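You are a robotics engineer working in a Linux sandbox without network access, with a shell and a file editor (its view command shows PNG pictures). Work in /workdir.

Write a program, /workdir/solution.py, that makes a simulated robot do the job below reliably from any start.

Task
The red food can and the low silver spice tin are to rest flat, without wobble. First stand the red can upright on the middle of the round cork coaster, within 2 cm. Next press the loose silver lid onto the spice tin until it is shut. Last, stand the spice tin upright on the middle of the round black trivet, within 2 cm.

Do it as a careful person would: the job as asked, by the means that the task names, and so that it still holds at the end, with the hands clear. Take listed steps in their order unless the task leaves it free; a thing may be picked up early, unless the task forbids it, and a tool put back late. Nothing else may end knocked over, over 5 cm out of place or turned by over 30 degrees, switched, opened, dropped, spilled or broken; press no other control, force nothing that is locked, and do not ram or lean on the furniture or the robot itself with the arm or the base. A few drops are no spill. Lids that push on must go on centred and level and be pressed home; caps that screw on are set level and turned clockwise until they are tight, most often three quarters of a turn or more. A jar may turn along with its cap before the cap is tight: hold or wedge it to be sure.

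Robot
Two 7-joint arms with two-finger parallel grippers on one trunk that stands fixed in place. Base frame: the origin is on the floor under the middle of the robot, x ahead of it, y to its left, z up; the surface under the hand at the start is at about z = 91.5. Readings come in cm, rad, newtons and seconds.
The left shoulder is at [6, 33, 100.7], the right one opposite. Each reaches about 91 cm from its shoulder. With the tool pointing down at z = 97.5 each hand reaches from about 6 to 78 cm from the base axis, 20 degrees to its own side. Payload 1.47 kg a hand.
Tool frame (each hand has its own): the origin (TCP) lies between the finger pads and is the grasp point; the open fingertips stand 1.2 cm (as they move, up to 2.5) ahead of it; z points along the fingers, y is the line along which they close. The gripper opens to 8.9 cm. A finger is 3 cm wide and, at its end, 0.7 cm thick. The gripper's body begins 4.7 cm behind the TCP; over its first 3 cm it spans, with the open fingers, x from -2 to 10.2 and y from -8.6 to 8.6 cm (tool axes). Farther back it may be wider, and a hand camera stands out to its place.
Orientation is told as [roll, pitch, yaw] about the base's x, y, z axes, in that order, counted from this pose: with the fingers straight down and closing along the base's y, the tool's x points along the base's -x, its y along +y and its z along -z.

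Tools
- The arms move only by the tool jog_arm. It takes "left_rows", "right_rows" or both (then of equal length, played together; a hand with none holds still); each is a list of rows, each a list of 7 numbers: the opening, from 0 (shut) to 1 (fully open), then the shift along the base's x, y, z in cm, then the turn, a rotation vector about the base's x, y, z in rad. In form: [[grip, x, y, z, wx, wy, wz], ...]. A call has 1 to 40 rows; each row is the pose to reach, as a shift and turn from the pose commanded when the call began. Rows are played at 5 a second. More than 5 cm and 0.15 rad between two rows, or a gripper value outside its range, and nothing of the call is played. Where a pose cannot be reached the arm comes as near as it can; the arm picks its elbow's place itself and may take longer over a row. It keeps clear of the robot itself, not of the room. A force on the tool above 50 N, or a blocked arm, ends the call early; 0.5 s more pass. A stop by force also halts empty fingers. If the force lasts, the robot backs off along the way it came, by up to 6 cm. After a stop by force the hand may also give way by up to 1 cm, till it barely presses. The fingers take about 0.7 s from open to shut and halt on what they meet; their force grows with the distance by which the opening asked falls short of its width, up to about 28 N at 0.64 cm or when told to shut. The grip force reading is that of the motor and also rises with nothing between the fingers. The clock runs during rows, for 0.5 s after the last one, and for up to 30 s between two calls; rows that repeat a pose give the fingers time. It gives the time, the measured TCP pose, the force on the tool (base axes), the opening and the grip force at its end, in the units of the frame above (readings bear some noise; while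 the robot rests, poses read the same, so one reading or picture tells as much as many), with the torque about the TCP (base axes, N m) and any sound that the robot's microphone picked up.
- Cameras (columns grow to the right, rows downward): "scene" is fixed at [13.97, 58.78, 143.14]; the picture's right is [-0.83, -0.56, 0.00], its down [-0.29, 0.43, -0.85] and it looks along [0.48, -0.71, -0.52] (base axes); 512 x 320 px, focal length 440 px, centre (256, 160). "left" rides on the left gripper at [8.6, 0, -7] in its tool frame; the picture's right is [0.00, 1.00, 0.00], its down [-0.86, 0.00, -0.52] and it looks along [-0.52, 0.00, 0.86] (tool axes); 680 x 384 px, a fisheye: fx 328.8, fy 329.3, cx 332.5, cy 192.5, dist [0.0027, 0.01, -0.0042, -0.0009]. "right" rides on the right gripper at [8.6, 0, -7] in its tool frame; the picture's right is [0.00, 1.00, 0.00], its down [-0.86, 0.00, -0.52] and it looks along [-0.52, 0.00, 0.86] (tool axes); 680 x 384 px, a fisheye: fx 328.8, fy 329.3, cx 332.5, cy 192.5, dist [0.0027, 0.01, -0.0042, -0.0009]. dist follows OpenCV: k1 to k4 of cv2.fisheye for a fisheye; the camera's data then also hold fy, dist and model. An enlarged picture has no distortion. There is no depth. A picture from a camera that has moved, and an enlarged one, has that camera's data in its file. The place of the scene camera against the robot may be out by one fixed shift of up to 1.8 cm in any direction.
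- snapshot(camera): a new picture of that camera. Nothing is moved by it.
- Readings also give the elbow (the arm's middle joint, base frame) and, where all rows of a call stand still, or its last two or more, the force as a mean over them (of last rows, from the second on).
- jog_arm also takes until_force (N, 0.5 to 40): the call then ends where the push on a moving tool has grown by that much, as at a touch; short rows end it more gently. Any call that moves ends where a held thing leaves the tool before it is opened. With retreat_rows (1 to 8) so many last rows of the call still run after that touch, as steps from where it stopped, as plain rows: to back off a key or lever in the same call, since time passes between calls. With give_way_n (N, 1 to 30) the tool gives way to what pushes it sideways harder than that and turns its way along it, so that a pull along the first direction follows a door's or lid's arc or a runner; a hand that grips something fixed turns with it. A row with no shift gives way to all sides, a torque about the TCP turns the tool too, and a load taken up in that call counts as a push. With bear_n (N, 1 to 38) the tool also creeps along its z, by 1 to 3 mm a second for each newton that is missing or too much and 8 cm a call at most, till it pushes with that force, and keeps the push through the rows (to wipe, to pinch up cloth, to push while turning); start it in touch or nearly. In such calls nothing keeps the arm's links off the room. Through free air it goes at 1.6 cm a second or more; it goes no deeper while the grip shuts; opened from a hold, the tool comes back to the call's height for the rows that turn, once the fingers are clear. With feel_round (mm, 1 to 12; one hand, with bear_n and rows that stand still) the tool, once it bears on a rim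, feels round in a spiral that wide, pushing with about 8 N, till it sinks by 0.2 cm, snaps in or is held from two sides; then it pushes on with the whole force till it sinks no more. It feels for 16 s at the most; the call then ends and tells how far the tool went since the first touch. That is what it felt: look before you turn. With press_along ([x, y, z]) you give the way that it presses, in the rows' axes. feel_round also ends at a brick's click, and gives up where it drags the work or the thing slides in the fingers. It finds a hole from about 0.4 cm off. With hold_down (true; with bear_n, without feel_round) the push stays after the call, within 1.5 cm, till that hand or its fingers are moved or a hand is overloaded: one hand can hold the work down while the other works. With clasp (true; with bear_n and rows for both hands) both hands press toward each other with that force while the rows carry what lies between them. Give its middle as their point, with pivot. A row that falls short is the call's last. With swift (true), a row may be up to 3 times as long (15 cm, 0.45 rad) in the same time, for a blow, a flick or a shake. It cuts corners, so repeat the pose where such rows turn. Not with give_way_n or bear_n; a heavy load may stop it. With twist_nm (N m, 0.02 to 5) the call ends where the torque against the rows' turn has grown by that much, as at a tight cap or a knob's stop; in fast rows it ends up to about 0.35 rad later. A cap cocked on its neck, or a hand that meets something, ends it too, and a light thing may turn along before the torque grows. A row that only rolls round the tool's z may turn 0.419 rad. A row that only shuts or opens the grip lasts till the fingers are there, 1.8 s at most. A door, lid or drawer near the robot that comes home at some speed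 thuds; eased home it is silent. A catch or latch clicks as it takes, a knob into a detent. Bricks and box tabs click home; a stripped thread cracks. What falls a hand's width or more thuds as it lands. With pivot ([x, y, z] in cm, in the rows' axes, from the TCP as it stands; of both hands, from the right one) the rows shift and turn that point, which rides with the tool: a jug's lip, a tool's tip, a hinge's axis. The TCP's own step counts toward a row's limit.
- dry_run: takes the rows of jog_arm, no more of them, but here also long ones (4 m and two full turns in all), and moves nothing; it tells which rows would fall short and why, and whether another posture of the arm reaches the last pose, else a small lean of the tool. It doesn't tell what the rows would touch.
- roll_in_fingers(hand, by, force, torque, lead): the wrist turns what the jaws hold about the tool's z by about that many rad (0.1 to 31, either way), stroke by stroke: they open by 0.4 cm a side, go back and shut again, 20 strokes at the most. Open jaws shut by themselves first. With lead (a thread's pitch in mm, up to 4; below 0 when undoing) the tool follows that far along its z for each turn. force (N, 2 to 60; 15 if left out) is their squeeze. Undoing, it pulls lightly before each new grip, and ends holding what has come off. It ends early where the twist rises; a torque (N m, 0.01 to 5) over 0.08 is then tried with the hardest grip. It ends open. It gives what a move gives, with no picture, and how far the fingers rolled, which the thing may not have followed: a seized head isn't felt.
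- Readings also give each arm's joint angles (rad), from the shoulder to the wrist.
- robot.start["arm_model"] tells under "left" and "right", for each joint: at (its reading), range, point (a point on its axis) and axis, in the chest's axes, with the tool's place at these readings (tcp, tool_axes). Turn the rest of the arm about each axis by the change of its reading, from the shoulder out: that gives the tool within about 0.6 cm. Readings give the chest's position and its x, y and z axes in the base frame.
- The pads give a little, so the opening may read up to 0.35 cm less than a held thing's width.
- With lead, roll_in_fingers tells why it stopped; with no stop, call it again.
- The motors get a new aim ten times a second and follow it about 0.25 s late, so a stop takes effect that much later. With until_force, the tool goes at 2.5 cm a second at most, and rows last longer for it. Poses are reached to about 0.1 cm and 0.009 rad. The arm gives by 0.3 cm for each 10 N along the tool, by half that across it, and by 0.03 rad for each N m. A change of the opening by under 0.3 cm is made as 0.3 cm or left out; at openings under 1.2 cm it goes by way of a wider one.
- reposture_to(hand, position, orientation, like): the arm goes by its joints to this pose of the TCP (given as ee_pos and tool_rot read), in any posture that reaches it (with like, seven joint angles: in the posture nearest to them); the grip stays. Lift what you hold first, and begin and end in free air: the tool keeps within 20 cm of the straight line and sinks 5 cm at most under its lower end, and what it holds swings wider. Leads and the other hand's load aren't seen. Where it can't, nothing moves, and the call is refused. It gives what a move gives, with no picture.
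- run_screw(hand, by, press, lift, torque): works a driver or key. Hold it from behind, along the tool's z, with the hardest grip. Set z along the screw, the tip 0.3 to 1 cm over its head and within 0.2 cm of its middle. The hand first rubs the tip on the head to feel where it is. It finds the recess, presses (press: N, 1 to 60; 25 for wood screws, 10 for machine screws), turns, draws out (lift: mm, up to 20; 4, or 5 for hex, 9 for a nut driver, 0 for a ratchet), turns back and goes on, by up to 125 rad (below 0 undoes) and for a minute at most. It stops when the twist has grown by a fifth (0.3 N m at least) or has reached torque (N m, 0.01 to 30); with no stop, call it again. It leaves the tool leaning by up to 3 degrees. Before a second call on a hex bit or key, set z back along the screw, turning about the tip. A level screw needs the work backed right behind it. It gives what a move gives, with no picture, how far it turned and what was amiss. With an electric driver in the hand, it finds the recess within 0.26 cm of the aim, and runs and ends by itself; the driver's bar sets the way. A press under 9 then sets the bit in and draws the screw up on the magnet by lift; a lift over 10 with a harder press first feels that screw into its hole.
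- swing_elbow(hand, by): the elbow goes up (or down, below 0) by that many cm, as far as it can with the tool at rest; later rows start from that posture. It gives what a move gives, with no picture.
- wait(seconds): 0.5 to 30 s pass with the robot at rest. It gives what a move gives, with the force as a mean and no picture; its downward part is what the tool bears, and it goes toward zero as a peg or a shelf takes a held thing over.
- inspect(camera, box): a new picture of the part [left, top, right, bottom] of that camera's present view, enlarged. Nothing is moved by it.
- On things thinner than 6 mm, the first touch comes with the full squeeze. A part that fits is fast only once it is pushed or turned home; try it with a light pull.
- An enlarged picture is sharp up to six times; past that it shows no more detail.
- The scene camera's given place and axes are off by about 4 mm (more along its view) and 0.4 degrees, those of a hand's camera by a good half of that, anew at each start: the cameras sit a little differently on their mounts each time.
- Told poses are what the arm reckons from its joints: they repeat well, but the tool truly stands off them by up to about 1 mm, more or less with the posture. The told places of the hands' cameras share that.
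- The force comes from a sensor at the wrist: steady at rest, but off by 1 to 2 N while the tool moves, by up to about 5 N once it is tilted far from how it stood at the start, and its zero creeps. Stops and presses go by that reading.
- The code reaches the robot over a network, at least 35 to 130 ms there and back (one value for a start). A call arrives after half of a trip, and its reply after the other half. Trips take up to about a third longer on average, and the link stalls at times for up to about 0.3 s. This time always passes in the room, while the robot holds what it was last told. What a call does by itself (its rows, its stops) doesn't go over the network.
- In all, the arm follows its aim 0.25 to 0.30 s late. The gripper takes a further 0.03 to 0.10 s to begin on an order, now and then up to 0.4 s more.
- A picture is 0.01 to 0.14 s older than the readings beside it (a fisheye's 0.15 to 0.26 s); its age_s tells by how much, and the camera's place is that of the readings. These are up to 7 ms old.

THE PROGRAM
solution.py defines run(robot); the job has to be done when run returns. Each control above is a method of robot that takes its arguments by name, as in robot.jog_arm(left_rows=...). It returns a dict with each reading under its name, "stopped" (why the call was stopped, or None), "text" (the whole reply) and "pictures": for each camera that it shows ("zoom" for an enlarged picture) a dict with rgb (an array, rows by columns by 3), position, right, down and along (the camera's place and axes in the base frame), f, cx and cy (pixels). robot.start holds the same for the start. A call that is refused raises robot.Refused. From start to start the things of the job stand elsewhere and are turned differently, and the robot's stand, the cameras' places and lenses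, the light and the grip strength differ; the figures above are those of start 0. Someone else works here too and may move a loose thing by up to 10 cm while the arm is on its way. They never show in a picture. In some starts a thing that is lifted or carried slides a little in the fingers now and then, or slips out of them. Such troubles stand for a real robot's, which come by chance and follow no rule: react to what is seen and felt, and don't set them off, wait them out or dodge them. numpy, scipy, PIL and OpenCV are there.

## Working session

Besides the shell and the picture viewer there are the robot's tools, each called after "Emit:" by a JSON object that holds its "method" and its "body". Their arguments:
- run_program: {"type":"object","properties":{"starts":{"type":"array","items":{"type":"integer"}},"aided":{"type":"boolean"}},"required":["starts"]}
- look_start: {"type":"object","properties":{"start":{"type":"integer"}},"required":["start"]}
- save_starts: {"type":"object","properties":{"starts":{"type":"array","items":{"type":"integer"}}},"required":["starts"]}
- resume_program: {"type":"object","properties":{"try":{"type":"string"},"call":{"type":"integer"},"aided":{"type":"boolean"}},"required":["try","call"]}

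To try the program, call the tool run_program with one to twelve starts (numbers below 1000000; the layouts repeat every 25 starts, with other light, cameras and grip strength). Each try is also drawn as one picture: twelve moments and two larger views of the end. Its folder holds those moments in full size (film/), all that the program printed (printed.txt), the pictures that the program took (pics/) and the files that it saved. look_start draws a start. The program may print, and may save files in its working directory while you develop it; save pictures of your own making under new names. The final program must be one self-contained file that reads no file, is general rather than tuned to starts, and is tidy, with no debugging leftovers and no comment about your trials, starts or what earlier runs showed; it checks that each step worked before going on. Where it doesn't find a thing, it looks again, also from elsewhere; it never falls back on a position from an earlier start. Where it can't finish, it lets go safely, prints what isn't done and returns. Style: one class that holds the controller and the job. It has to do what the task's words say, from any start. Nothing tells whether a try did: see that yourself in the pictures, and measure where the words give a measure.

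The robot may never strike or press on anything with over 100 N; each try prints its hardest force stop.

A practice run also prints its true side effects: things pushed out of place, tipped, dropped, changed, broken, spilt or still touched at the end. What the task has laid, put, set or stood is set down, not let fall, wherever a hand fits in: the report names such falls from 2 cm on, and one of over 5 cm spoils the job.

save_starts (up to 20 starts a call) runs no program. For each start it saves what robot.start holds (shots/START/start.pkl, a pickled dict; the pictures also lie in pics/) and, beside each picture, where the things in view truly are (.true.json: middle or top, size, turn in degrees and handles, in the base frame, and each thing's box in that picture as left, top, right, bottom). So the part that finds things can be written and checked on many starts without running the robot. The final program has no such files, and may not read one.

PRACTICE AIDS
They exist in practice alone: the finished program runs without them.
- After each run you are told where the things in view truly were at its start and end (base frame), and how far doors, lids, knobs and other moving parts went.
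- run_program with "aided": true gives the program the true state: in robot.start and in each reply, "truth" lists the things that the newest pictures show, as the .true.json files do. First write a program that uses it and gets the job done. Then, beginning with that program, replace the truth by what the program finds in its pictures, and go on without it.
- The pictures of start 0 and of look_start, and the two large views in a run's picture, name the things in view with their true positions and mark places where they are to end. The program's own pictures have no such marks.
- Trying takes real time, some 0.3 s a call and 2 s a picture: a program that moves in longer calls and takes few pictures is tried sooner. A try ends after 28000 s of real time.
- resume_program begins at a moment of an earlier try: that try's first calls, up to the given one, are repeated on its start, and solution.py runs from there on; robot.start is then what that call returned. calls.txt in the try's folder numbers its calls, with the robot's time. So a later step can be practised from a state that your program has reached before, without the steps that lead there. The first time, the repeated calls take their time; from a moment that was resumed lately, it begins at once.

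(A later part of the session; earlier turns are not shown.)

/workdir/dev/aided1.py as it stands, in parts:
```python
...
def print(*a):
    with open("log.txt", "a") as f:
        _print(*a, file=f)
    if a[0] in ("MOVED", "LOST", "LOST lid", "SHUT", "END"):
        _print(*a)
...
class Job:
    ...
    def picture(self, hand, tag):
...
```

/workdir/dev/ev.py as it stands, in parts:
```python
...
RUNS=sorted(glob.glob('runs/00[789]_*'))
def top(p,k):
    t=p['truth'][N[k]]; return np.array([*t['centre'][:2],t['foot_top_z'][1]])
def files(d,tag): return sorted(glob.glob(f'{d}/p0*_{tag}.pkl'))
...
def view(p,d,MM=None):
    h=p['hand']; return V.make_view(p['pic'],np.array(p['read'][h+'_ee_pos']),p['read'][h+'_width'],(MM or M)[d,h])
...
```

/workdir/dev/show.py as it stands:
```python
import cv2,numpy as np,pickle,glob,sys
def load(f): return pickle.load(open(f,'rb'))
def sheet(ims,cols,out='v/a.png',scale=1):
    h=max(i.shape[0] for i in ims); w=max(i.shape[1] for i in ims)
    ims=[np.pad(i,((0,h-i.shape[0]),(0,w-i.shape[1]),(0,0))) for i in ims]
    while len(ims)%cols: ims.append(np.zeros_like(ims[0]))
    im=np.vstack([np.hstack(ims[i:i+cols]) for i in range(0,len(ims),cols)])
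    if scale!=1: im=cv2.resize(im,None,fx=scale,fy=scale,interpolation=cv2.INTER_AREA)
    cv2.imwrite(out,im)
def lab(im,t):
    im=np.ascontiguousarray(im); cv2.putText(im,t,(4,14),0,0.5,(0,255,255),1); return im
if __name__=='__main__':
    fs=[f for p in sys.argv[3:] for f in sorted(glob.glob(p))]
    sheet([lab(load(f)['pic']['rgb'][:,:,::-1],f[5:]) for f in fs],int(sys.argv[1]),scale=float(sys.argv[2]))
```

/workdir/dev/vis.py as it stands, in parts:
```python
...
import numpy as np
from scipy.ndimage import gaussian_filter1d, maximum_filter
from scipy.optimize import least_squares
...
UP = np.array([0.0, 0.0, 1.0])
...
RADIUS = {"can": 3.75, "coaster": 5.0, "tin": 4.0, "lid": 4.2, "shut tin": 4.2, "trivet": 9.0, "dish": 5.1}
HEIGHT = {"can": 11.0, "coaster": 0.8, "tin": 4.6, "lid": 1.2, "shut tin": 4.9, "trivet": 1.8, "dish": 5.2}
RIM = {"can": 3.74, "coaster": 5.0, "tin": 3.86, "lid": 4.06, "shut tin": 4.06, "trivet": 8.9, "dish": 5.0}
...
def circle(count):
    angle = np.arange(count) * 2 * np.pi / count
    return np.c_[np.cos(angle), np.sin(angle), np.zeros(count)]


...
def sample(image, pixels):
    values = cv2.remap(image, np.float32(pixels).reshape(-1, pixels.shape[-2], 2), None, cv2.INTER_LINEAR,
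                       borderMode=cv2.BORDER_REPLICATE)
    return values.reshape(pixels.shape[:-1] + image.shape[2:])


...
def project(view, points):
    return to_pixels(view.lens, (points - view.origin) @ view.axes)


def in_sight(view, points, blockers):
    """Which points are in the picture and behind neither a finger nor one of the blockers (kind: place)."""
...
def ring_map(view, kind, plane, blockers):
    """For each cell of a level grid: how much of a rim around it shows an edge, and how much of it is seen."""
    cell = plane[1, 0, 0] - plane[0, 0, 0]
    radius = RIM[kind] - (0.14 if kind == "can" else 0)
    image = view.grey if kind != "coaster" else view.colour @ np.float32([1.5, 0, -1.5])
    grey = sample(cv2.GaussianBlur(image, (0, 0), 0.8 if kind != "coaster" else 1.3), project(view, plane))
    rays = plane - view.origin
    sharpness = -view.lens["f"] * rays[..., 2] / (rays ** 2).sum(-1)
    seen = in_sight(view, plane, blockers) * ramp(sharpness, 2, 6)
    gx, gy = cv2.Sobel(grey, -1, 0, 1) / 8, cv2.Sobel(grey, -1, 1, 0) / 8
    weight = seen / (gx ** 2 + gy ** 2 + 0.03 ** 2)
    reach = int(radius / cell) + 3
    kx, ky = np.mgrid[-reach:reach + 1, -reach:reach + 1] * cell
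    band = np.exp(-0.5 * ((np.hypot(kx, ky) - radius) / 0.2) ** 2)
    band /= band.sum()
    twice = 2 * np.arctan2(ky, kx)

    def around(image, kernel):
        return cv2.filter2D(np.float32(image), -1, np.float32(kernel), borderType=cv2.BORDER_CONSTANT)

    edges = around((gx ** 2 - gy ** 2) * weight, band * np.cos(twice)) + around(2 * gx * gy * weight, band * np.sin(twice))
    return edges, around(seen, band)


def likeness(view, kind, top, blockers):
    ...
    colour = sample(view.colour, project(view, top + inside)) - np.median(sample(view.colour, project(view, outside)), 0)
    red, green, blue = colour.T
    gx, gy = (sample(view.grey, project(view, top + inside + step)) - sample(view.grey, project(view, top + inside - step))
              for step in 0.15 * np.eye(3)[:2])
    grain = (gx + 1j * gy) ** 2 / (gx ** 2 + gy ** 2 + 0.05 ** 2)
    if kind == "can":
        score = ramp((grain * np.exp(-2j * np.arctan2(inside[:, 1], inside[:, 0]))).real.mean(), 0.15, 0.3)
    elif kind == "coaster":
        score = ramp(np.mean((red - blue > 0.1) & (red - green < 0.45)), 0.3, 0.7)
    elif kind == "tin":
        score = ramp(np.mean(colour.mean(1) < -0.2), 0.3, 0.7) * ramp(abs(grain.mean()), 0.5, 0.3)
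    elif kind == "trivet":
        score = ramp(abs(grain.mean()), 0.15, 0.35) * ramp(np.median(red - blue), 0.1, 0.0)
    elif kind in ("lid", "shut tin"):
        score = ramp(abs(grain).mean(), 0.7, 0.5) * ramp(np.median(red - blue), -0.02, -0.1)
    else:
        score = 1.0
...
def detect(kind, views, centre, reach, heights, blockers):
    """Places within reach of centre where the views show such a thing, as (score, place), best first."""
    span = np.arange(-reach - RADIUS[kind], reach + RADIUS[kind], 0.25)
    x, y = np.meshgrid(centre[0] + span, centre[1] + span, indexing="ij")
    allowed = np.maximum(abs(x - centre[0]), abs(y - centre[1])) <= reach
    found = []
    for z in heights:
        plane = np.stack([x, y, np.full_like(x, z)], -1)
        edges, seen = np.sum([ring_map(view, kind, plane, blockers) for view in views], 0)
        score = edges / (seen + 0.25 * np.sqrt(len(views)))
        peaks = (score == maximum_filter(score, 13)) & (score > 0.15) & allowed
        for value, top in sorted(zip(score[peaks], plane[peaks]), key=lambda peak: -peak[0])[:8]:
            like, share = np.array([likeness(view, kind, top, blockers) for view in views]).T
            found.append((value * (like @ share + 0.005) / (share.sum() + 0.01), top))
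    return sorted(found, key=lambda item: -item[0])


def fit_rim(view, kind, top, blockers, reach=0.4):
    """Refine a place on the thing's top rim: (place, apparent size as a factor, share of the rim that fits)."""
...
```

```bash
cd /workdir && python3 - <<'EOF'
s=open('dev/vis.py').read()
s=s.replace("np.mean((red - blue > 0.1) & (red - green < 0.45))","np.mean((red - blue > 0.1) & (abs(red - green - 0.22) < 0.19) & (green - blue < 0.3))")
s=s.replace("""    radius = RIM[kind] - (0.14 if kind == "can" else 0)
""","")
s=s.replace("""    image = view.grey if kind""","""    radius = RIM[kind]
    image = view.grey if kind""")
open('dev/vis.py','w').write(s)
EOF
cat > dev/t6.py <<'EOF'
from ev import *
DEPTH={'can':2.8,'tin':1.6,'lid':-0.45,'shut tin':1.9}
rows=[]
for d in RUNS:
    for f in sorted(glob.glob(d+'/p0*.pkl')):
        tag=f.split('/')[-1][5:-4]
        if tag.split('_')[-1] not in('lifted','over','aside'): continue
        p=load(f); k=tag[:3]; v=view(p,d)
        if k=='tin' and np.hypot(*(top(p,'tin')-top(p,'lid'))[:2])<1: k='shut tin'
        t=top(p,k); e=v.tcp+[0,0,DEPTH[k]]
        F=[]
        for dz in np.arange(1.0,-3.7,-0.25):
            c,size,sup=V.fit_rim(v,k,e+[0,0,dz],{}); c=v.origin+(c-v.origin)/size
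            F.append((sup,*(c-t)))
        F=np.array(F); good=np.linalg.norm(F[:,1:],axis=1)<0.45; b=F[F[:,0].argmax()]
        rows.append((k,F[good,0].max(initial=0),F[~good,0].max(initial=0),*b[1:]))
        if abs(t[2]-e[2])>0.35 or rows[-1][1]<rows[-1][2]+0.08: print(d[-3:],tag,k,'true off',(t-e).round(2),'good',round(rows[-1][1],2),'bad',round(rows[-1][2],2),'err',b[1:].round(2))
for k in DEPTH:
    A=np.array([r[1:] for r in rows if r[0]==k]); print(k,len(A),'good',np.percentile(A[:,0],[0,10,50]).round(2),'bad',np.percentile(A[:,1],[50,90,100]).round(2),'err',np.median(A[:,2:],0).round(2),A[:,2:].std(0).round(2))
EOF
time python3 dev/t6.py
```

```text
t13 can_lifted can true off [ 0.03  0.03 -0.07] good 0.0 bad 0.23 err [-0.85  0.1  -1.4 ]
t13 can_over can true off [-0.01  0.01 -0.11] good 0.0 bad 0.23 err [-0.81  0.1  -1.36]
t13 tin_lifted tin true off [-0.02 -0.06  0.01] good 0.31 bad 0.54 err [ 0.05  0.02 -3.12]
t13 tin_over tin true off [-0.04 -0.01  0.07] good 0.28 bad 0.53 err [ 0.02 -0.07 -3.22]
t13 tin_lifted shut tin true off [-0.01 -0.02 -0.09] good 0.18 bad 0.16 err [0.01 0.11 0.  ]
t13 tin_over shut tin true off [-0.01 -0.03 -0.13] good 0.19 bad 0.19 err [-0.41  0.18 -0.6 ]
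100 can_lifted can true off [-0.04 -0.03  0.02] good 0.1 bad 0.27 err [-0.28  0.13 -1.03]
100 can_over can true off [-0.02 -0.07 -0.04] good 0.12 bad 0.25 err [-0.3   0.09 -0.91]
100 tin_lifted tin true off [ 0.04 -0.03 -0.1 ] good 0.39 bad 0.47 err [ 0.17 -0.01 -1.26]
100 tin_over tin true off [0.06 0.   0.  ] good 0.48 bad 0.55 err [ 0.1  -0.05 -1.4 ]
100 tin_lifted shut tin true off [-0.04  0.    0.02] good 0.13 bad 0.31 err [-0.23 -0.18 -2.  ]
100 tin_over shut tin true off [-0.08  0.06  0.04] good 0.22 bad 0.39 err [ 0.08  0.01 -3.98]
101 can_lifted can true off [0.09 0.07 0.03] good 0.12 bad 0.22 err [-0.71 -0.05 -3.61]
101 can_over can true off [0.09 0.05 0.  ] good 0.12 bad 0.22 err [-0.41  0.03 -0.92]
101 tin_lifted shut tin true off [ 0.07 -0.03 -0.  ] good 0.27 bad 0.26 err [ 0.13  0.04 -0.01]
101 tin_over shut tin true off [ 0.02  0.05 -0.02] good 0.26 bad 0.28 err [ 0.28 -0.01 -3.56]
102 can_lifted can true off [ 0.04 -0.02 -0.05] good 0.11 bad 0.22 err [-0.75  0.09 -1.23]
102 can_over can true off [-0.06  0.01 -0.06] good 0.0 bad 0.21 err [-0.63  0.   -1.2 ]
102 tin_lifted tin true off [ 0.03 -0.07  0.03] good 0.23 bad 0.49 err [ 0.38 -0.15 -2.96]
102 tin_over tin true off [ 0.09 -0.05  0.04] good 0.26 bad 0.53 err [-0.23  0.14 -1.44]
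102 tin_lifted shut tin true off [-0.02  0.04 -0.03] good 0.15 bad 0.16 err [ 0.57  0.19 -3.22]
102 tin_over shut tin true off [-0.04  0.1   0.01] good 0.18 bad 0.25 err [ 0.39  0.23 -3.66]
103 can_lifted can true off [-0.03 -0.03 -0.05] good 0.0 bad 0.21 err [-0.77 -0.   -3.57]
103 can_over can true off [-0.04 -0.05 -0.06] good 0.0 bad 0.22 err [ 0.01 -0.02 -2.49]
103 tin_lifted tin true off [-0.08 -0.03  0.01] good 0.31 bad 0.53 err [ 0.14 -0.03 -2.99]
103 tin_over tin true off [-0.06 -0.03  0.02] good 0.29 bad 0.55 err [ 0.06 -0.15 -3.  ]
103 tin_lifted shut tin true off [ 0.01  0.03 -0.03] good 0.17 bad 0.16 err [ 0.04 -0.15 -0.04]
103 tin_over shut tin true off [ 0.01  0.07 -0.07] good 0.21 bad 0.22 err [ 0.56  0.17 -3.17]
104 can_lifted can true off [ 0.01  0.02 -0.04] good 0.09 bad 0.21 err [-0.11 -0.09 -2.72]
104 can_over can true off [-0.02  0.03 -0.02] good 0.0 bad 0.21 err [-0.05 -0.1  -2.72]
104 tin_lifted tin true off [0.01 0.   0.04] good 0.23 bad 0.53 err [ 0.3   0.24 -3.14]
104 tin_over tin true off [ 0.    0.04 -0.01] good 0.22 bad 0.48 err [ 0.42 -0.15 -3.48]
104 tin_lifted shut tin true off [-0.04  0.05 -0.03] good 0.11 bad 0.2 err [ 0.58  0.3  -3.28]
104 tin_over shut tin true off [0.08 0.06 0.04] good 0.18 bad 0.24 err [ 0.58 -0.05 -3.31]
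105 can_lifted can true off [0.03 0.01 0.01] good 0.1 bad 0.23 err [-0.11 -0.11 -2.74]
105 can_over can true off [-0.01 -0.04 -0.09] good 0.0 bad 0.22 err [-0.56  0.06 -1.09]
105 tin_lifted tin true off [-0.01 -0.04  0.04] good 0.23 bad 0.49 err [ 0.39 -0.11 -2.88]
105 tin_over tin true off [-0.03 -0.03 -0.02] good 0.24 bad 0.51 err [ 0.28 -0.13 -3.42]
105 tin_lifted shut tin true off [-0.05  0.1  -0.12] good 0.15 bad 0.17 err [-0.37 -0.14 -0.34]
105 tin_over shut tin true off [-0.04  0.09 -0.04] good 0.2 bad 0.24 err [ 0.56 -0.06 -3.42]
106 can_lifted can true off [ 0.   -0.01 -0.08] good 0.09 bad 0.2 err [-0.03  0.01 -0.5 ]
106 can_over can true off [ 0.04 -0.04 -0.01] good 0.09 bad 0.21 err [-0.55 -0.09 -3.37]
106 tin_lifted tin true off [-0.11 -0.07 -0.04] good 0.28 bad 0.54 err [ 0.32 -0.35 -2.83]
106 tin_over tin true off [-0.09 -0.06 -0.12] good 0.24 bad 0.44 err [ 0.48 -0.2  -2.77]
106 tin_lifted shut tin true off [-0.01 -0.04 -0.05] good 0.15 bad 0.26 err [-0.35 -0.1  -2.14]
106 tin_over shut tin true off [-0.1  -0.03 -0.01] good 0.23 bad 0.26 err [ 0.24  0.14 -3.61]
107 can_lifted can true off [0.02 0.05 0.01] good 0.1 bad 0.24 err [-0.73  0.13 -1.42]
107 can_over can true off [ 0.06 -0.03 -0.02] good 0.0 bad 0.24 err [-0.77  0.17 -1.39]
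107 tin_lifted tin true off [-0.01 -0.02  0.02] good 0.26 bad 0.47 err [-0.33 -0.09 -1.4 ]
107 tin_over tin true off [-0.02 -0.02 -0.22] good 0.31 bad 0.39 err [ 0.35  0.23 -1.  ]
107 lid_aside lid true off [0.   0.   0.01] good 0.38 bad 0.36 err [-0.05 -0.04 -0.13]
107 tin_lifted shut tin true off [-0.04  0.04  0.  ] good 0.18 bad 0.16 err [-0.18  0.04 -0.12]
107 tin_over shut tin true off [-0.03  0.05 -0.05] good 0.23 bad 0.28 err [-0.01 -0.02 -2.58]
108 can_lifted can true off [0.04 0.07 0.  ] good 0.0 bad 0.24 err [-0.13 -0.35 -0.88]
108 can_over can true off [ 0.05  0.1  -0.04] good 0.15 bad 0.25 err [-0.11 -0.37 -0.84]
108 tin_over shut tin true off [-0.01  0.03 -0.08] good 0.31 bad 0.24 err [ 0.18 -0.06  0.1 ]
109 can_lifted can true off [ 0.   -0.02 -0.05] good 0.0 bad 0.23 err [-0.19 -0.05 -2.84]
109 can_over can true off [-0.04 -0.07 -0.06] good 0.19 bad 0.22 err [-0.44  0.06 -3.24]
109 tin_lifted tin true off [-0.02 -0.08  0.04] good 0.28 bad 0.57 err [ 0.18 -0.13 -2.99]
109 tin_over tin true off [-0.05 -0.05  0.  ] good 0.28 bad 0.61 err [ 0.17 -0.21 -3.  ]
109 tin_lifted shut tin true off [-0.02  0.03  0.05] good 0.15 bad 0.29 err [-0.23 -0.08 -2.08]
109 tin_over shut tin true off [-0.03  0.   -0.03] good 0.2 bad 0.34 err [ 0.07  0.01 -3.85]
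110 can_lifted can true off [-0.1   0.05 -1.68] good 0.36 bad 0.5 err [ 0.1   0.05 -0.51]
110 can_over can true off [-0.09 -0.03 -1.7 ] good 0.38 bad 0.59 err [ 0.04  0.11 -0.5 ]
110 tin_lifted shut tin true off [-0.04 -0.07  0.02] good 0.16 bad 0.18 err [0.55 0.26 0.72]
110 tin_over shut tin true off [0.   0.04 0.07] good 0.16 bad 0.25 err [ 0.5   0.26 -3.27]
111 can_lifted can true off [ 0.04 -0.03 -0.07] good 0.0 bad 0.22 err [-0.73  0.1  -1.12]
111 can_over can true off [-0.04 -0.04 -0.04] good 0.0 bad 0.22 err [-0.67  0.07 -1.16]
111 tin_lifted tin true off [ 0.04  0.07 -0.02] good 0.25 bad 0.46 err [ 0.19 -0.19 -3.52]
111 tin_over tin true off [0.12 0.   0.01] good 0.24 bad 0.48 err [ 0.02 -0.12 -3.87]
111 tin_lifted shut tin true off [-0.02  0.15 -0.05] good 0.11 bad 0.15 err [-0.37 -0.25 -0.43]
111 tin_over shut tin true off [ 0.07  0.13 -0.06] good 0.15 bad 0.21 err [-0.13 -0.11 -2.71]
112 can_lifted can true off [-0.01  0.02 -1.68] good 0.28 bad 0.43 err [-0.29  0.07 -0.83]
112 can_over can true off [-0.06  0.02 -1.68] good 0.26 bad 0.44 err [-0.27  0.06 -0.86]
112 tin_lifted shut tin true off [0.03 0.02 0.03] good 0.15 bad 0.2 err [-0.62 -0.23 -2.62]
112 tin_over shut tin true off [ 0.03 -0.03  0.  ] good 0.19 bad 0.25 err [ 0.3  -0.08 -3.41]
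114 can_lifted can true off [ 0.04 -0.03 -0.13] good 0.1 bad 0.22 err [-0.75  0.14 -1.28]
114 can_over can true off [ 0.03  0.   -0.03] good 0.0 bad 0.21 err [-0.64  0.13 -1.23]
114 tin_lifted tin true off [-0.01  0.03 -0.03] good 0.31 bad 0.52 err [ 0.02 -0.1  -3.14]
114 tin_over tin true off [ 0.02  0.   -0.03] good 0.26 bad 0.47 err [ 0.02 -0.06 -3.15]
114 tin_lifted shut tin true off [0.04 0.   0.02] good 0.16 bad 0.18 err [-0.44 -0.02 -0.45]
114 tin_over shut tin true off [ 0.06 -0.04 -0.02] good 0.19 bad 0.19 err [0.14 0.23 0.18]
115 can_lifted can true off [ 0.02  0.09 -0.07] good 0.11 bad 0.23 err [-0.31 -0.06 -0.8 ]
115 can_over can true off [-0.05 -0.04 -0.11] good 0.11 bad 0.23 err [-0.23  0.05 -0.74]
115 lid_lifted lid true off [ 0.07  0.06 -0.01] good 0.48 bad 0.44 err [-0.   -0.13  0.09]
115 tin_lifted shut tin true off [-0.09  0.06  0.03] good 0.16 bad 0.29 err [-0.17 -0.17 -2.07]
115 tin_over shut tin true off [-0.02  0.06 -0.01] good 0.16 bad 0.32 err [ 0.24  0.05 -3.48]
116 can_lifted can true off [ 0.05 -0.02 -0.06] good 0.0 bad 0.23 err [-0.09 -0.09 -2.65]
116 can_over can true off [-0.01  0.01 -0.04] good 0.0 bad 0.24 err [-0.05 -0.09 -2.75]
116 tin_lifted tin true off [-0.04 -0.11 -0.01] good 0.28 bad 0.51 err [-0.22  0.04 -1.53]
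116 tin_over tin true off [ 0.   -0.15 -0.07] good 0.28 bad 0.6 err [ 0.36  0.28 -2.97]
116 tin_lifted shut tin true off [ 0.07 -0.05  0.09] good 0.18 bad 0.21 err [-0.73  0.04 -2.77]
116 tin_over shut tin true off [ 0.04 -0.05  0.  ] good 0.23 bad 0.25 err [ 0.41 -0.1  -3.14]
117 can_lifted can true off [-0.01 -0.05 -0.05] good 0.13 bad 0.21 err [-0.56  0.1  -3.36]
117 can_over can true off [ 0.03 -0.05 -0.01] good 0.12 bad 0.2 err [-0.11  0.13 -0.59]
117 tin_lifted tin true off [ 0.17 -0.02 -0.08] good 0.27 bad 0.51 err [-0.    0.27 -2.98]
117 tin_over tin true off [ 0.18 -0.1  -0.02] good 0.29 bad 0.48 err [ 0.09  0.21 -3.09]
117 tin_lifted shut tin true off [ 0.09 -0.08 -0.12] good 0.18 bad 0.24 err [-0.47 -0.11 -2.24]
117 tin_over shut tin true off [ 0.01 -0.01 -0.05] good 0.28 bad 0.27 err [0.18 0.06 0.07]
118 can_lifted can true off [-0.02 -0.05 -0.13] good 0.0 bad 0.21 err [-0.18  0.01 -2.78]
118 can_over can true off [-0.02 -0.01 -0.04] good 0.0 bad 0.22 err [-0.07 -0.05 -2.71]
118 tin_lifted tin true off [ 0.   -0.16 -2.63] good 0.62 bad 0.4 err [-0.1   0.11  0.  ]
118 tin_over tin true off [-0.02 -0.07 -2.64] good 0.59 bad 0.36 err [-0.08  0.03  0.01]
118 lid_aside lid true off [0.   0.02 0.  ] good 0.45 bad 0.39 err [-0.1  -0.05 -0.14]
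118 tin_lifted shut tin true off [ 0.14 -0.03 -0.11] good 0.2 bad 0.2 err [-0.63 -0.12 -2.54]
118 tin_over shut tin true off [ 0.09 -0.11 -0.12] good 0.22 bad 0.22 err [-0.68  0.4  -2.74]
119 can_lifted can true off [0.03 0.01 0.  ] good 0.0 bad 0.24 err [-0.62  0.05 -1.17]
119 can_over can true off [0.05 0.   0.03] good 0.0 bad 0.25 err [-0.64  0.02 -1.2 ]
119 tin_lifted tin true off [-0.03  0.07 -0.07] good 0.24 bad 0.51 err [-0.06 -0.01 -1.31]
119 tin_over tin true off [ 0.07 -0.04 -0.31] good 0.29 bad 0.54 err [-0.13  0.06 -1.28]
119 tin_lifted shut tin true off [0.06 0.02 0.02] good 0.14 bad 0.15 err [ 0.33  0.37 -3.52]
119 tin_over shut tin true off [ 0.03  0.03 -0.02] good 0.18 bad 0.2 err [ 0.05  0.08 -2.28]
120 can_lifted can true off [ 0.02  0.   -0.01] good 0.14 bad 0.24 err [-0.72  0.13 -1.35]
120 can_over can true off [-0.01 -0.05  0.03] good 0.12 bad 0.23 err [-0.46  0.1  -1.1 ]
120 tin_lifted tin true off [-0.01 -0.01 -0.04] good 0.29 bad 0.51 err [ 0.22  0.13 -2.88]
120 tin_over tin true off [0.02 0.03 0.02] good 0.28 bad 0.56 err [ 0.19  0.08 -3.03]
120 tin_lifted tin true off [ 0.   -0.05  0.13] good 0.21 bad 0.49 err [ 0.38  0.17 -3.61]
120 tin_over tin true off [-0.04 -0.04  0.03] good 0.2 bad 0.44 err [-0.24 -0.09 -1.29]
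120 tin_lifted tin true off [-0.02 -0.01 -0.02] good 0.24 bad 0.48 err [ 0.35  0.11 -3.58]
120 tin_over tin true off [-0.06 -0.07 -0.01] good 0.23 bad 0.44 err [-0.43 -0.13 -1.4 ]
120 tin_lifted tin true off [ 0.04  0.   -0.02] good 0.25 bad 0.41 err [ 0.26  0.19 -1.05]
120 tin_over tin true off [-0.05 -0.07 -0.02] good 0.23 bad 0.39 err [ 0.37  0.2  -3.  ]
120 tin_lifted tin true off [-0.01  0.02  0.04] good 0.24 bad 0.42 err [-0.22 -0.18 -1.39]
120 tin_over tin true off [-0.01 -0.02  0.04] good 0.24 bad 0.46 err [-0.17 -0.07 -1.35]
121 can_lifted can true off [ 0.03 -0.07  0.02] good 0.12 bad 0.23 err [-0.78  0.07 -3.76]
121 can_over can true off [ 0.   -0.09  0.04] good 0.11 bad 0.22 err [-0.62  0.08 -3.63]
121 tin_lifted tin true off [-0.01  0.01 -0.03] good 0.24 bad 0.53 err [ 0.35 -0.11 -2.89]
121 tin_over tin true off [-0.06 -0.03 -0.01] good 0.29 bad 0.54 err [ 0.43  0.15 -2.91]
121 tin_lifted tin true off [-0.04 -0.02 -0.02] good 0.32 bad 0.44 err [-0.25 -0.13 -1.38]
121 tin_over tin true off [-0.02 -0.04  0.01] good 0.32 bad 0.43 err [-0.27 -0.12 -1.42]
121 tin_lifted tin true off [-0.04 -0.05 -0.03] good 0.29 bad 0.4 err [ 0.25  0.16 -1.17]
121 tin_over tin true off [-0.09 -0.05 -0.09] good 0.32 bad 0.4 err [-0.43 -0.18 -1.51]
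121 tin_lifted tin true off [-0.02 -0.04  0.08] good 0.31 bad 0.52 err [ 0.4   0.13 -3.64]
121 tin_over tin true off [-0.07 -0.01  0.11] good 0.31 bad 0.45 err [ 0.58  0.1  -3.41]
121 tin_lifted tin true off [-0.09 -0.02 -0.04] good 0.36 bad 0.43 err [ 0.22  0.04 -1.2 ]
121 tin_over tin true off [ 0.   -0.03 -0.02] good 0.33 bad 0.51 err [-0.35 -0.17 -1.46]
122 can_lifted can true off [0.04 0.06 0.04] good 0.11 bad 0.24 err [-0.39  0.13 -0.94]
122 can_over can true off [ 0.08  0.03 -0.01] good 0.11 bad 0.23 err [-0.42  0.14 -0.88]
122 tin_lifted tin true off [-0.02  0.01  0.05] good 0.3 bad 0.46 err [-0.   -0.01 -3.18]
122 tin_over tin true off [-0.01  0.07 -0.01] good 0.29 bad 0.44 err [-0.03 -0.08 -3.23]
122 lid_aside lid true off [ 0.   -0.01  0.  ] good 0.37 bad 0.32 err [-0.06 -0.04 -0.06]
122 tin_lifted shut tin true off [0.03 0.   0.08] good 0.21 bad 0.2 err [-0.27  0.04 -0.23]
122 tin_over shut tin true off [-0.03  0.01 -0.02] good 0.22 bad 0.25 err [-0.07  0.04 -2.71]
123 can_lifted can true off [ 0.06 -0.04 -0.01] good 0.0 bad 0.22 err [-0.66  0.15 -1.21]
123 can_over can true off [0.08 0.01 0.  ] good 0.0 bad 0.22 err [-0.69  0.05 -1.23]
123 tin_lifted tin true off [ 0.05 -0.07 -0.07] good 0.32 bad 0.62 err [ 0.03  0.02 -3.14]
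123 tin_over tin true off [ 0.03 -0.03 -0.03] good 0.27 bad 0.5 err [ 0.04 -0.06 -3.23]
123 tin_lifted shut tin true off [ 0.02 -0.01 -0.02] good 0.2 bad 0.3 err [-0.26 -0.14 -2.03]
123 tin_over shut tin true off [ 0.03 -0.02 -0.04] good 0.2 bad 0.36 err [-0.03  0.04 -3.95]
124 can_lifted can true off [ 0.05  0.01 -0.09] good 0.0 bad 0.25 err [-0.65  0.08 -1.13]
124 can_over can true off [ 0.03  0.01 -0.06] good 0.0 bad 0.25 err [-0.62  0.04 -1.16]
124 tin_lifted tin true off [-0.13  0.01 -2.23] good 0.56 bad 0.51 err [-0.04  0.06 -0.01]
124 tin_over tin true off [ 0.23 -0.14 -2.77] good 0.7 bad 0.54 err [-0.11  0.06 -0.01]
124 lid_lifted lid true off [-0.04 -0.01 -0.01] good 0.47 bad 0.4 err [0.13 0.2  0.12]
124 lid_aside lid true off [0.07 0.02 0.6 ] good 0.51 bad 0.28 err [-0.03 -0.05  0.04]
124 lid_over lid true off [0.06 0.01 0.63] good 0.51 bad 0.28 err [-0.   -0.07  0.03]
124 tin_lifted shut tin true off [ 0.03 -0.02 -0.05] good 0.14 bad 0.28 err [-0.37  0.26 -2.31]
124 tin_over shut tin true off [ 0.06 -0.04 -0.04] good 0.25 bad 0.32 err [ 0.13 -0.38 -3.21]
can 50 good [0.   0.   0.09] bad [0.23 0.25 0.59] err [-0.45  0.06 -1.22] [0.28 0.11 1.  ]
tin 56 good [0.2  0.23 0.28] bad [0.49 0.55 0.62] err [ 0.08 -0.02 -2.9 ] [0.25 0.14 1.09]
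lid 69 good [0.37 0.47 0.56] bad [0.35 0.4  0.44] err [-0.04 -0.03 -0.04] [0.07 0.07 0.08]
shut tin 46 good [0.11 0.15 0.18] bad [0.24 0.31 0.39] err [ 0.04  0.02 -2.56] [0.37 0.17 1.43]
real	0m36.806s
user	1m12.762s
sys	0m0.131s
```

```bash
cd /workdir && cat >> dev/vis.py <<'EOF'


def unrolled(view, kind, top):
    """Contrast across the rim and down the near wall of a held thing, and where it is in the picture."""
    facing = np.arctan2(*(view.origin - top)[1::-1]) + np.linspace(-1.2, 1.2, 80)
    outward = np.c_[np.cos(facing), np.sin(facing), np.zeros(80)]
    path = np.arange(-0.6, min(HEIGHT[kind], 6.0), 0.04)[:, None, None]
    points = top + (RIM[kind] + np.minimum(path, 0.1)) * outward - np.maximum(path - 0.1, 0) * UP
    contrast = np.tanh(25 * gaussian_filter(sample(view.grey, project(view, points)), 2, order=(1, 0)))
    shown = (path[..., 0] < 0.1) | (((view.origin - points) * outward).sum(-1) > 0.5)
    return contrast, shown & in_sight(view, points, {})


def slide(kind, before, now, offset):
    """How far a thing, whose top was at offset from the TCP, has sunk in the fingers between two views."""
    reference, known = unrolled(before, kind, before.tcp + offset)
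    depths = np.arange(-1.0, 4.0, 0.08)
    match = []
    for depth in depths:
        contrast, shown = unrolled(now, kind, now.tcp + offset - depth * UP)
        a, b = reference[known & shown], contrast[known & shown]
        match.append(a @ b / np.sqrt((a @ a) * (b @ b) + 1e-9))
    return depths[np.argmax(match)], max(match), np.array(match)
EOF
sed -i 's/import gaussian_filter1d, maximum_filter/import gaussian_filter, gaussian_filter1d, maximum_filter/' dev/vis.py
cat > dev/t6.py <<'EOF'
from ev import *
DEPTH={'can':2.8,'tin':1.6,'lid':-0.45,'shut tin':1.9}
rows=[];depths = np.arange(-1.0, 4.0, 0.08)
for d in RUNS:
    for f in sorted(glob.glob(d+'/p0*.pkl')):
        tag=f.split('/')[-1][5:-4]
        if tag.split('_')[-1] not in('around','lifted','over','aside'): continue
        p=load(f); k=tag[:3]; v=view(p,d)
        if k=='tin' and np.hypot(*(top(p,'tin')-top(p,'lid'))[:2])<1: k='shut tin'
        if tag.endswith('around'): ref=v; off=top(p,k)-v.tcp; continue
        true=off[2]-(top(p,k)-v.tcp)[2]
        s,m,A=V.slide(k,ref,v,np.array([0,0,DEPTH[k]]))
        other=A[abs(depths-true)>0.4].max(); lean=p['read'][p['hand']+'_tool_rot'][1]
        rows.append((k+(' leaned' if lean>0.3 else ''),s-true,m,other))
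        if abs(true)>0.35 or abs(s-true)>0.3: print(d[-3:],tag,k,round(lean,1),'true',round(true,2),'est',round(s,2),'m',round(m,2),'other',round(other,2))
for k in sorted({r[0] for r in rows}):
    A=np.array([r[1:] for r in rows if r[0]==k]); print(k,len(A),'err',np.percentile(A[:,0],[0,50,100]).round(2),'match',np.percentile(A[:,1],[0,10,50]).round(2),'other',np.percentile(A[:,2],[50,90,100]).round(2))
EOF
time python3 dev/t6.py | tail -50
```

```text
t13 tin_lifted tin 0.5 true 0.02 est 0.6 m 0.81 other 0.81
t13 tin_over tin 0.5 true -0.04 est 0.6 m 0.8 other 0.8
t13 lid_aside lid 0.0 true -0.03 est 1.4 m 0.41 other 0.41
103 lid_aside lid -0.0 true -0.04 est 1.32 m 0.51 other 0.51
103 lid_over lid -0.0 true -0.03 est 1.16 m 0.14 other 0.14
106 lid_aside lid -0.0 true -0.05 est -0.36 m 0.62 other 0.59
106 lid_over lid 0.0 true -0.06 est -1.0 m 0.53 other 0.53
107 lid_aside lid 0.0 true -0.02 est 1.48 m 0.36 other 0.36
109 tin_lifted tin 0.4 true -0.02 est 0.36 m 0.75 other 0.75
109 tin_over tin 0.4 true 0.02 est 0.44 m 0.75 other 0.75
110 can_lifted can 0.0 true 1.71 est 1.56 m 0.63 other 0.26
110 can_over can 0.0 true 1.73 est 1.56 m 0.65 other 0.25
111 tin_over shut tin 0.0 true 0.07 est 2.6 m 0.44 other 0.44
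112 can_lifted can 0.0 true 1.61 est 1.56 m 0.69 other 0.16
112 can_over can 0.0 true 1.61 est 1.56 m 0.67 other 0.17
114 tin_over tin 0.5 true -0.02 est -0.6 m 0.79 other 0.79
114 lid_aside lid 0.0 true -0.01 est 1.48 m 0.41 other 0.41
118 tin_lifted tin 0.0 true 2.65 est 2.44 m 0.55 other 0.15
118 tin_over tin 0.0 true 2.66 est 2.52 m 0.58 other 0.2
118 lid_aside lid 0.0 true -0.01 est 1.32 m 0.44 other 0.44
122 tin_lifted tin 0.5 true -0.07 est 0.28 m 0.89 other 0.89
122 lid_aside lid 0.0 true 0.0 est 1.32 m 0.38 other 0.38
123 tin_lifted tin 0.5 true 0.02 est 0.52 m 0.73 other 0.73
123 tin_over tin 0.5 true -0.02 est 0.68 m 0.68 other 0.68
123 lid_aside lid -0.0 true 0.04 est 1.32 m 0.51 other 0.51
124 tin_lifted tin 0.5 true 2.22 est 2.28 m 0.89 other 0.87
124 tin_over tin 0.5 true 2.76 est 0.76 m 0.34 other 0.34
124 lid_aside lid 0.0 true -0.61 est 1.64 m 0.12 other 0.12
124 lid_over lid 0.0 true -0.64 est 1.96 m 0.02 other 0.02
can 50 err [-0.17  0.    0.12] match [0.41 0.66 0.78] other [0.18 0.23 0.26]
lid 69 err [-0.94  0.    2.6 ] match [0.02 0.21 0.55] other [0.43 0.6  0.67]
shut tin 46 err [-0.1   0.05  2.53] match [0.35 0.48 0.63] other [0.25 0.41 0.47]
tin 38 err [-0.21  0.05  0.25] match [0.55 0.68 0.8 ] other [0.19 0.28 0.51]
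tin leaned 18 err [-2.   0.2  0.7] match [0.34 0.71 0.8 ] other [0.75 0.9  0.91]
real	0m19.322s
user	0m19.153s
sys	0m0.283s
```

```bash
cd /workdir && python3 - <<'EOF'
s=open('dev/vis.py').read()
i=s.index('def unrolled')
s=s[:i]+'''def unrolled(view, kind, top):
    """The fine pattern on the rim and the wall of a held thing, and which parts of it are in sight."""
    outward = circle(180) @ Rotation.from_euler("z", np.arctan2(*(view.origin - top)[1::-1]) + np.pi).as_matrix().T
    path = np.arange(-0.5, min(HEIGHT[kind], 6.0), 0.04)[:, None, None]
    points = top + (RIM[kind] + np.minimum(path, 0.14)) * outward - np.maximum(path - 0.14, 0) * UP
    grey = sample(view.grey, project(view, points))
    pattern = np.tanh(12 * (gaussian_filter(grey, (1.5, 0.7)) - gaussian_filter(grey, (4, 1.5))))
    facing = (path[..., 0] < 0.14) | (((view.origin - points) * outward).sum(-1) > 1)
    return pattern, facing & in_sight(view, points, {})


def slide(kind, before, now, offset):
    """How far a thing, whose top was at offset from the TCP, has sunk in the fingers between two views."""
    reference, known = unrolled(before, kind, before.tcp + offset)
    depths = np.arange(-1.0, 4.0, 0.08)
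    match = []
    for depth in depths:
        pattern, shown = unrolled(now, kind, now.tcp + offset - depth * UP)
        a, b = reference[known & shown], pattern[known & shown]
        match.append(a @ b / np.sqrt((a @ a) * (b @ b) + 1e-9))
    return depths[np.argmax(match)], max(match), np.array(match)
'''
open('dev/vis.py','w').write(s)
EOF
time python3 dev/t6.py | grep -v ' lid ' | tail -50
```

```text
t13 tin_over tin 0.5 true -0.04 est 0.44 m 0.65 other 0.65
103 tin_over tin 0.5 true -0.01 est 0.36 m 0.81 other 0.79
109 tin_lifted tin 0.4 true -0.02 est 0.28 m 0.73 other 0.68
109 tin_over tin 0.4 true 0.02 est 0.36 m 0.72 other 0.68
110 can_lifted can 0.0 true 1.71 est 1.56 m 0.63 other 0.39
110 can_over can 0.0 true 1.73 est 1.56 m 0.68 other 0.41
111 tin_over shut tin 0.0 true 0.07 est 0.84 m 0.12 other 0.12
112 can_lifted can 0.0 true 1.61 est 1.56 m 0.75 other 0.49
112 can_over can 0.0 true 1.61 est 1.56 m 0.68 other 0.44
118 tin_lifted tin 0.0 true 2.65 est 2.44 m 0.32 other 0.09
118 tin_over tin 0.0 true 2.66 est 2.52 m 0.38 other 0.08
124 tin_lifted tin 0.5 true 2.22 est 2.28 m 0.85 other 0.8
124 tin_over tin 0.5 true 2.76 est 0.52 m 0.14 other 0.14
can 50 err [-0.17  0.    0.12] match [0.27 0.66 0.8 ] other [0.41 0.47 0.5 ]
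lid 69 err [-0.11  0.03  1.4 ] match [0.21 0.27 0.43] other [0.19 0.32 0.37]
shut tin 46 err [-0.05  0.03  0.77] match [0.12 0.22 0.42] other [0.12 0.19 0.25]
tin 38 err [-0.21  0.04  0.25] match [0.32 0.6  0.72] other [0.15 0.22 0.31]
tin leaned 18 err [-2.24  0.09  0.48] match [0.14 0.65 0.73] other [0.68 0.84 0.91]
real	0m42.419s
user	0m42.410s
sys	0m0.179s
```

```bash
cd /workdir && cat > dev/t7.py <<'EOF'
from ev import *
from collections import defaultdict
G=defaultdict(list); B=defaultdict(list)
for d in RUNS:
    for f in sorted(glob.glob(d+'/p0*.pkl')):
        tag=f.split('/')[-1][5:-4]
        if tag.split('_')[-1] not in('hover','near','left','aside','on','pressed','over','lifted'): continue
        p=load(f); v=view(p,d); shut=np.hypot(*(top(p,'tin')-top(p,'lid'))[:2])<1 and abs(top(p,'lid')[2]-top(p,'tin')[2]-.35)<.2
        kinds=['can','trivet']+(['shut tin'] if shut else ['tin','lid'])
        own=tag.split('_')[0]; own='shut tin' if shut and own in('tin','lid') else own
        held=own if tag.split('_')[-1] in('aside','over','lifted') else None
        if tag=='lid_over' or (held=='can'): continue
        want={'lid_aside':'tin','tin_over':'trivet' if shut else None}.get(tag,None if held else own)
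        for k in kinds:
            if k==held or (held and k!=want): continue
            t=top(p,k); bl={o:top(p,o) for o in kinds if o!=k}
            z=t[2]-(0.4 if k=='can' else 0)
            F=V.detect(k,[v],v.tcp,16,(z,),bl)
            F=[(s,c) for s,c in F if all(np.hypot(*(c-b)[:2])>V.RADIUS[k]+V.RADIUS[o]-1 or o=='trivet' or k=='trivet' or o==held for o,b in bl.items())]
            e=[np.hypot(*(c-t)[:2]) for s,c in F]
            if k==want:
                g=max([(s,x,*c) for (s,c),x in zip(F,e) if x<1.2],default=(0,0,*t)); sup=1; err=g[1]
                if k!='trivet':
                    c,size,sup=V.fit_rim(v,k,np.array(g[2:]),bl,0.5); c=v.origin+(c-v.origin)/size; err=np.linalg.norm(c-t)
                G[k,tag].append((g[0],g[1],sup,err))
                if g[0]<0.25: print(d[-3:],tag,k,np.round(g[:2],2))
            for (s,c),x in zip(F,e):
                if x>1.2 and s>0.15: B[k].append((s,V.fit_rim(v,k,c,bl,0.5)[2] if k!='trivet' else 1,x,d[-3:],tag))
for k,A in sorted(G.items()):
    A=np.array(A); print(k,len(A),'score',np.percentile(A[:,0],[0,10,50]).round(2),'e',A[:,1].max().round(2),'sup',A[:,2].min().round(2),'err',np.percentile(A[:,3],[50,100]).round(2))
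for k,A in B.items(): print('false',k,len(A),[(round(float(a[0]),2),round(float(a[1]),2),round(a[2]),a[3],a[4]) for a in sorted(A,reverse=True)[:7]])
EOF
time python3 dev/t7.py | tail -50
```

```text
101 tin_near shut tin [0.2  0.17]
105 lid_near lid [0.12 0.26]
112 lid_near lid [0.22 0.22]
124 tin_near shut tin [0.24 0.2 ]
('can', 'can_hover') 25 score [0.4  0.43 0.46] e 0.26 sup 0.85 err [0.08 0.2 ]
('can', 'can_left') 25 score [0.39 0.42 0.44] e 0.3 sup 0.86 err [0.08 0.15]
('can', 'can_near') 25 score [0.38 0.41 0.47] e 0.53 sup 0.51 err [0.1  0.94]
('lid', 'lid_hover') 23 score [0.55 0.57 0.62] e 0.3 sup 0.83 err [0.1 0.3]
('lid', 'lid_near') 23 score [0.12 0.28 0.38] e 0.34 sup 0.76 err [0.1  0.19]
('shut tin', 'lid_on') 23 score [0.28 0.36 0.43] e 0.26 sup 0.79 err [0.08 0.21]
('shut tin', 'lid_pressed') 23 score [0.39 0.51 0.56] e 0.28 sup 0.88 err [0.07 0.17]
('shut tin', 'tin_hover') 23 score [0.48 0.61 0.62] e 0.23 sup 0.83 err [0.07 0.2 ]
('shut tin', 'tin_left') 23 score [0.56 0.6  0.63] e 0.25 sup 0.86 err [0.18 0.29]
('shut tin', 'tin_near') 23 score [0.2  0.27 0.36] e 0.32 sup 0.61 err [0.08 0.2 ]
('tin', 'lid_aside') 23 score [0.49 0.49 0.53] e 0.38 sup 0.49 err [0.1  0.21]
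('tin', 'tin_hover') 51 score [0.49 0.54 0.58] e 0.44 sup 0.84 err [0.11 0.41]
('tin', 'tin_left') 28 score [0.52 0.56 0.59] e 0.44 sup 0.79 err [0.12 0.2 ]
('tin', 'tin_near') 28 score [0.48 0.5  0.57] e 0.35 sup 0.74 err [0.15 0.25]
('trivet', 'tin_over') 23 score [0.45 0.48 0.51] e 0.54 sup 1.0 err [0.29 0.54]
('trivet', 'trivet_hover') 23 score [0.5  0.53 0.56] e 0.76 sup 1.0 err [0.5  0.76]
false tin 349 [(0.45, 0.03, 9, '121', 'tin_near'), (0.44, 0.12, 13, '109', 'tin_hover'), (0.41, 0.15, 10, '121', 'tin_left'), (0.4, 0.1, 12, '114', 'tin_hover'), (0.4, 0.09, 19, '100', 'can_left'), (0.4, 0.13, 20, '112', 'lid_hover'), (0.4, 0.08, 11, 't13', 'tin_hover')]
false lid 416 [(0.62, 0.36, 11, '112', 'can_hover'), (0.62, 0.23, 12, '115', 'can_hover'), (0.62, 0.33, 14, '112', 'can_left'), (0.61, 0.24, 14, '101', 'can_left'), (0.61, 0.23, 11, '118', 'can_near'), (0.61, 0.18, 12, '106', 'can_hover'), (0.61, 0.29, 12, '103', 'can_hover')]
false can 197 [(0.44, 0.24, 8, '110', 'can_left'), (0.4, 0.1, 22, '106', 'can_left'), (0.39, 0.3, 37, 't13', 'tin_hover'), (0.37, 0.14, 23, '100', 'tin_hover'), (0.36, 0.11, 31, '102', 'tin_hover'), (0.35, 0.1, 45, '103', 'tin_hover'), (0.35, 0.13, 15, '122', 'tin_hover')]
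false shut tin 302 [(0.47, 0.2, 7, '100', 'lid_on'), (0.47, 0.27, 14, '123', 'tin_near'), (0.46, 0.07, 10, '108', 'lid_pressed'), (0.46, 0.2, 9, '114', 'lid_on'), (0.45, 0.06, 58, '104', 'trivet_hover'), (0.45, 0.26, 14, '101', 'tin_near'), (0.43, 0.23, 9, '108', 'tin_hover')]
false trivet 116 [(0.46, 1.0, 3, '121', 'tin_left'), (0.45, 1.0, 4, '110', 'tin_hover'), (0.44, 1.0, 3, '110', 'lid_pressed'), (0.44, 1.0, 4, '110', 'tin_hover'), (0.44, 1.0, 4, '110', 'lid_on'), (0.42, 1.0, 4, '110', 'lid_hover'), (0.38, 1.0, 3, '121', 'tin_left')]
real	0m54.552s
user	1m45.920s
sys	0m1.245s
```

```bash
cd /workdir && python3 - <<'EOF'
s=open('dev/vis.py').read()
s=s.replace("(score > 0.15) & allowed","(score > 0.15) & (seen > 0.3) & allowed")
s=s.replace("found.append((value * (like @ share + 0.005) / (share.sum() + 0.01), top))","found.append((value * (like @ share + 0.004) / (share.sum() + 0.01), top))")
open('dev/vis.py','w').write(s)
EOF
cat > dev/t8.py <<'EOF'
from ev import *
D=[]
for d in RUNS:
    for tag in('trivet_hover','tin_over','tin_left'):
        fs=files(d,tag)
        if not files(d,'trivet_hover'): continue
        p=load(fs[-1]); D.append((tag,view(p,d),top(p,'trivet'),{'shut tin':top(p,'lid')}))
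for r,dz in((8.9,0),(8.9,-0.3),(8.9,-0.6),(8.7,0),(9.0,-0.3),(9.0,-0.6),(9.0,-0.9),(8.0,0),(8.1,-0.3)):
    V.RIM['trivet']=r; out=f'{r} {dz}'
    for tag in('trivet_hover','tin_over','tin_left'):
        E=[]
        for t_,v,t,bl in D:
            if t_!=tag: continue
            F=V.detect('trivet',[v],t,5,(93.3+dz,),bl); u=(v.origin-t)[:2]; u/=np.linalg.norm(u)
            if F: E.append((F[0][0],(F[0][1]-t)[:2]@u,np.hypot(*(F[0][1]-t)[:2])))
        E=np.array(E); out+=f' | {tag} n{len(E)} s{E[:,0].min():.2f}/{np.median(E[:,0]):.2f} bias{np.median(E[:,1]):5.2f} max{E[:,2].max():.2f}'
    print(out)
EOF
python3 dev/t8.py; python3 dev/t7.py | tail -5
```

```text
8.9 0 | trivet_hover n23 s0.49/0.57 bias 0.49 max0.75 | tin_over n23 s0.45/0.51 bias 0.25 max0.50 | tin_left n23 s0.46/0.54 bias 0.49 max0.71
8.9 -0.3 | trivet_hover n23 s0.50/0.56 bias 0.27 max0.71 | tin_over n23 s0.44/0.50 bias 0.49 max0.56 | tin_left n23 s0.49/0.54 bias 0.38 max0.71
8.9 -0.6 | trivet_hover n23 s0.50/0.56 bias 0.03 max0.56 | tin_over n23 s0.41/0.47 bias 0.35 max0.56 | tin_left n23 s0.49/0.53 bias 0.30 max0.71
8.7 0 | trivet_hover n23 s0.49/0.56 bias 0.43 max0.71 | tin_over n23 s0.44/0.49 bias 0.50 max0.79 | tin_left n23 s0.49/0.53 bias 0.50 max0.90
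9.0 -0.3 | trivet_hover n23 s0.50/0.56 bias 0.26 max0.71 | tin_over n23 s0.45/0.50 bias 0.25 max0.75 | tin_left n23 s0.47/0.53 bias 0.25 max0.56
9.0 -0.6 | trivet_hover n23 s0.50/0.56 bias 0.17 max0.56 | tin_over n23 s0.43/0.48 bias 0.25 max0.56 | tin_left n23 s0.50/0.54 bias 0.25 max0.71
9.0 -0.9 | trivet_hover n23 s0.49/0.56 bias-0.17 max0.71 | tin_over n23 s0.38/0.46 bias 0.30 max0.56 | tin_left n23 s0.48/0.52 bias 0.20 max0.56
8.0 0 | trivet_hover n23 s0.34/0.37 bias 0.50 max1.46 | tin_over n23 s0.35/0.43 bias 1.24 max1.52 | tin_left n23 s0.31/0.47 bias 1.12 max1.52
8.1 -0.3 | trivet_hover n23 s0.32/0.37 bias 0.50 max1.46 | tin_over n23 s0.33/0.42 bias 1.06 max1.41 | tin_left n23 s0.30/0.47 bias 1.04 max1.46
false tin 269 [(0.45, 0.03, 9, '121', 'tin_near'), (0.43, 0.12, 13, '109', 'tin_hover'), (0.41, 0.15, 10, '121', 'tin_left'), (0.4, 0.1, 12, '114', 'tin_hover'), (0.4, 0.13, 20, '112', 'lid_hover'), (0.4, 0.09, 19, '100', 'can_left'), (0.4, 0.08, 11, 't13', 'tin_hover')]
false lid 407 [(0.62, 0.36, 11, '112', 'can_hover'), (0.62, 0.23, 12, '115', 'can_hover'), (0.62, 0.33, 14, '112', 'can_left'), (0.61, 0.24, 14, '101', 'can_left'), (0.61, 0.23, 11, '118', 'can_near'), (0.61, 0.18, 12, '106', 'can_hover'), (0.61, 0.29, 12, '103', 'can_hover')]
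false can 73 [(0.43, 0.24, 8, '110', 'can_left'), (0.39, 0.3, 37, 't13', 'tin_hover'), (0.37, 0.14, 23, '100', 'tin_hover'), (0.36, 0.11, 31, '102', 'tin_hover'), (0.34, 0.1, 45, '103', 'tin_hover'), (0.34, 0.09, 27, '114', 'lid_hover'), (0.34, 0.17, 7, '117', 'can_hover')]
false shut tin 292 [(0.47, 0.2, 7, '100', 'lid_on'), (0.47, 0.27, 14, '123', 'tin_near'), (0.46, 0.07, 10, '108', 'lid_pressed'), (0.45, 0.2, 9, '114', 'lid_on'), (0.45, 0.06, 58, '104', 'trivet_hover'), (0.45, 0.26, 14, '101', 'tin_near'), (0.43, 0.23, 9, '108', 'tin_hover')]
false trivet 94 [(0.46, 1.0, 3, '121', 'tin_left'), (0.45, 1.0, 4, '110', 'tin_hover'), (0.44, 1.0, 3, '110', 'lid_pressed'), (0.44, 1.0, 4, '110', 'tin_hover'), (0.44, 1.0, 4, '110', 'lid_on'), (0.42, 1.0, 4, '110', 'lid_hover'), (0.38, 1.0, 3, '121', 'tin_left')]
```

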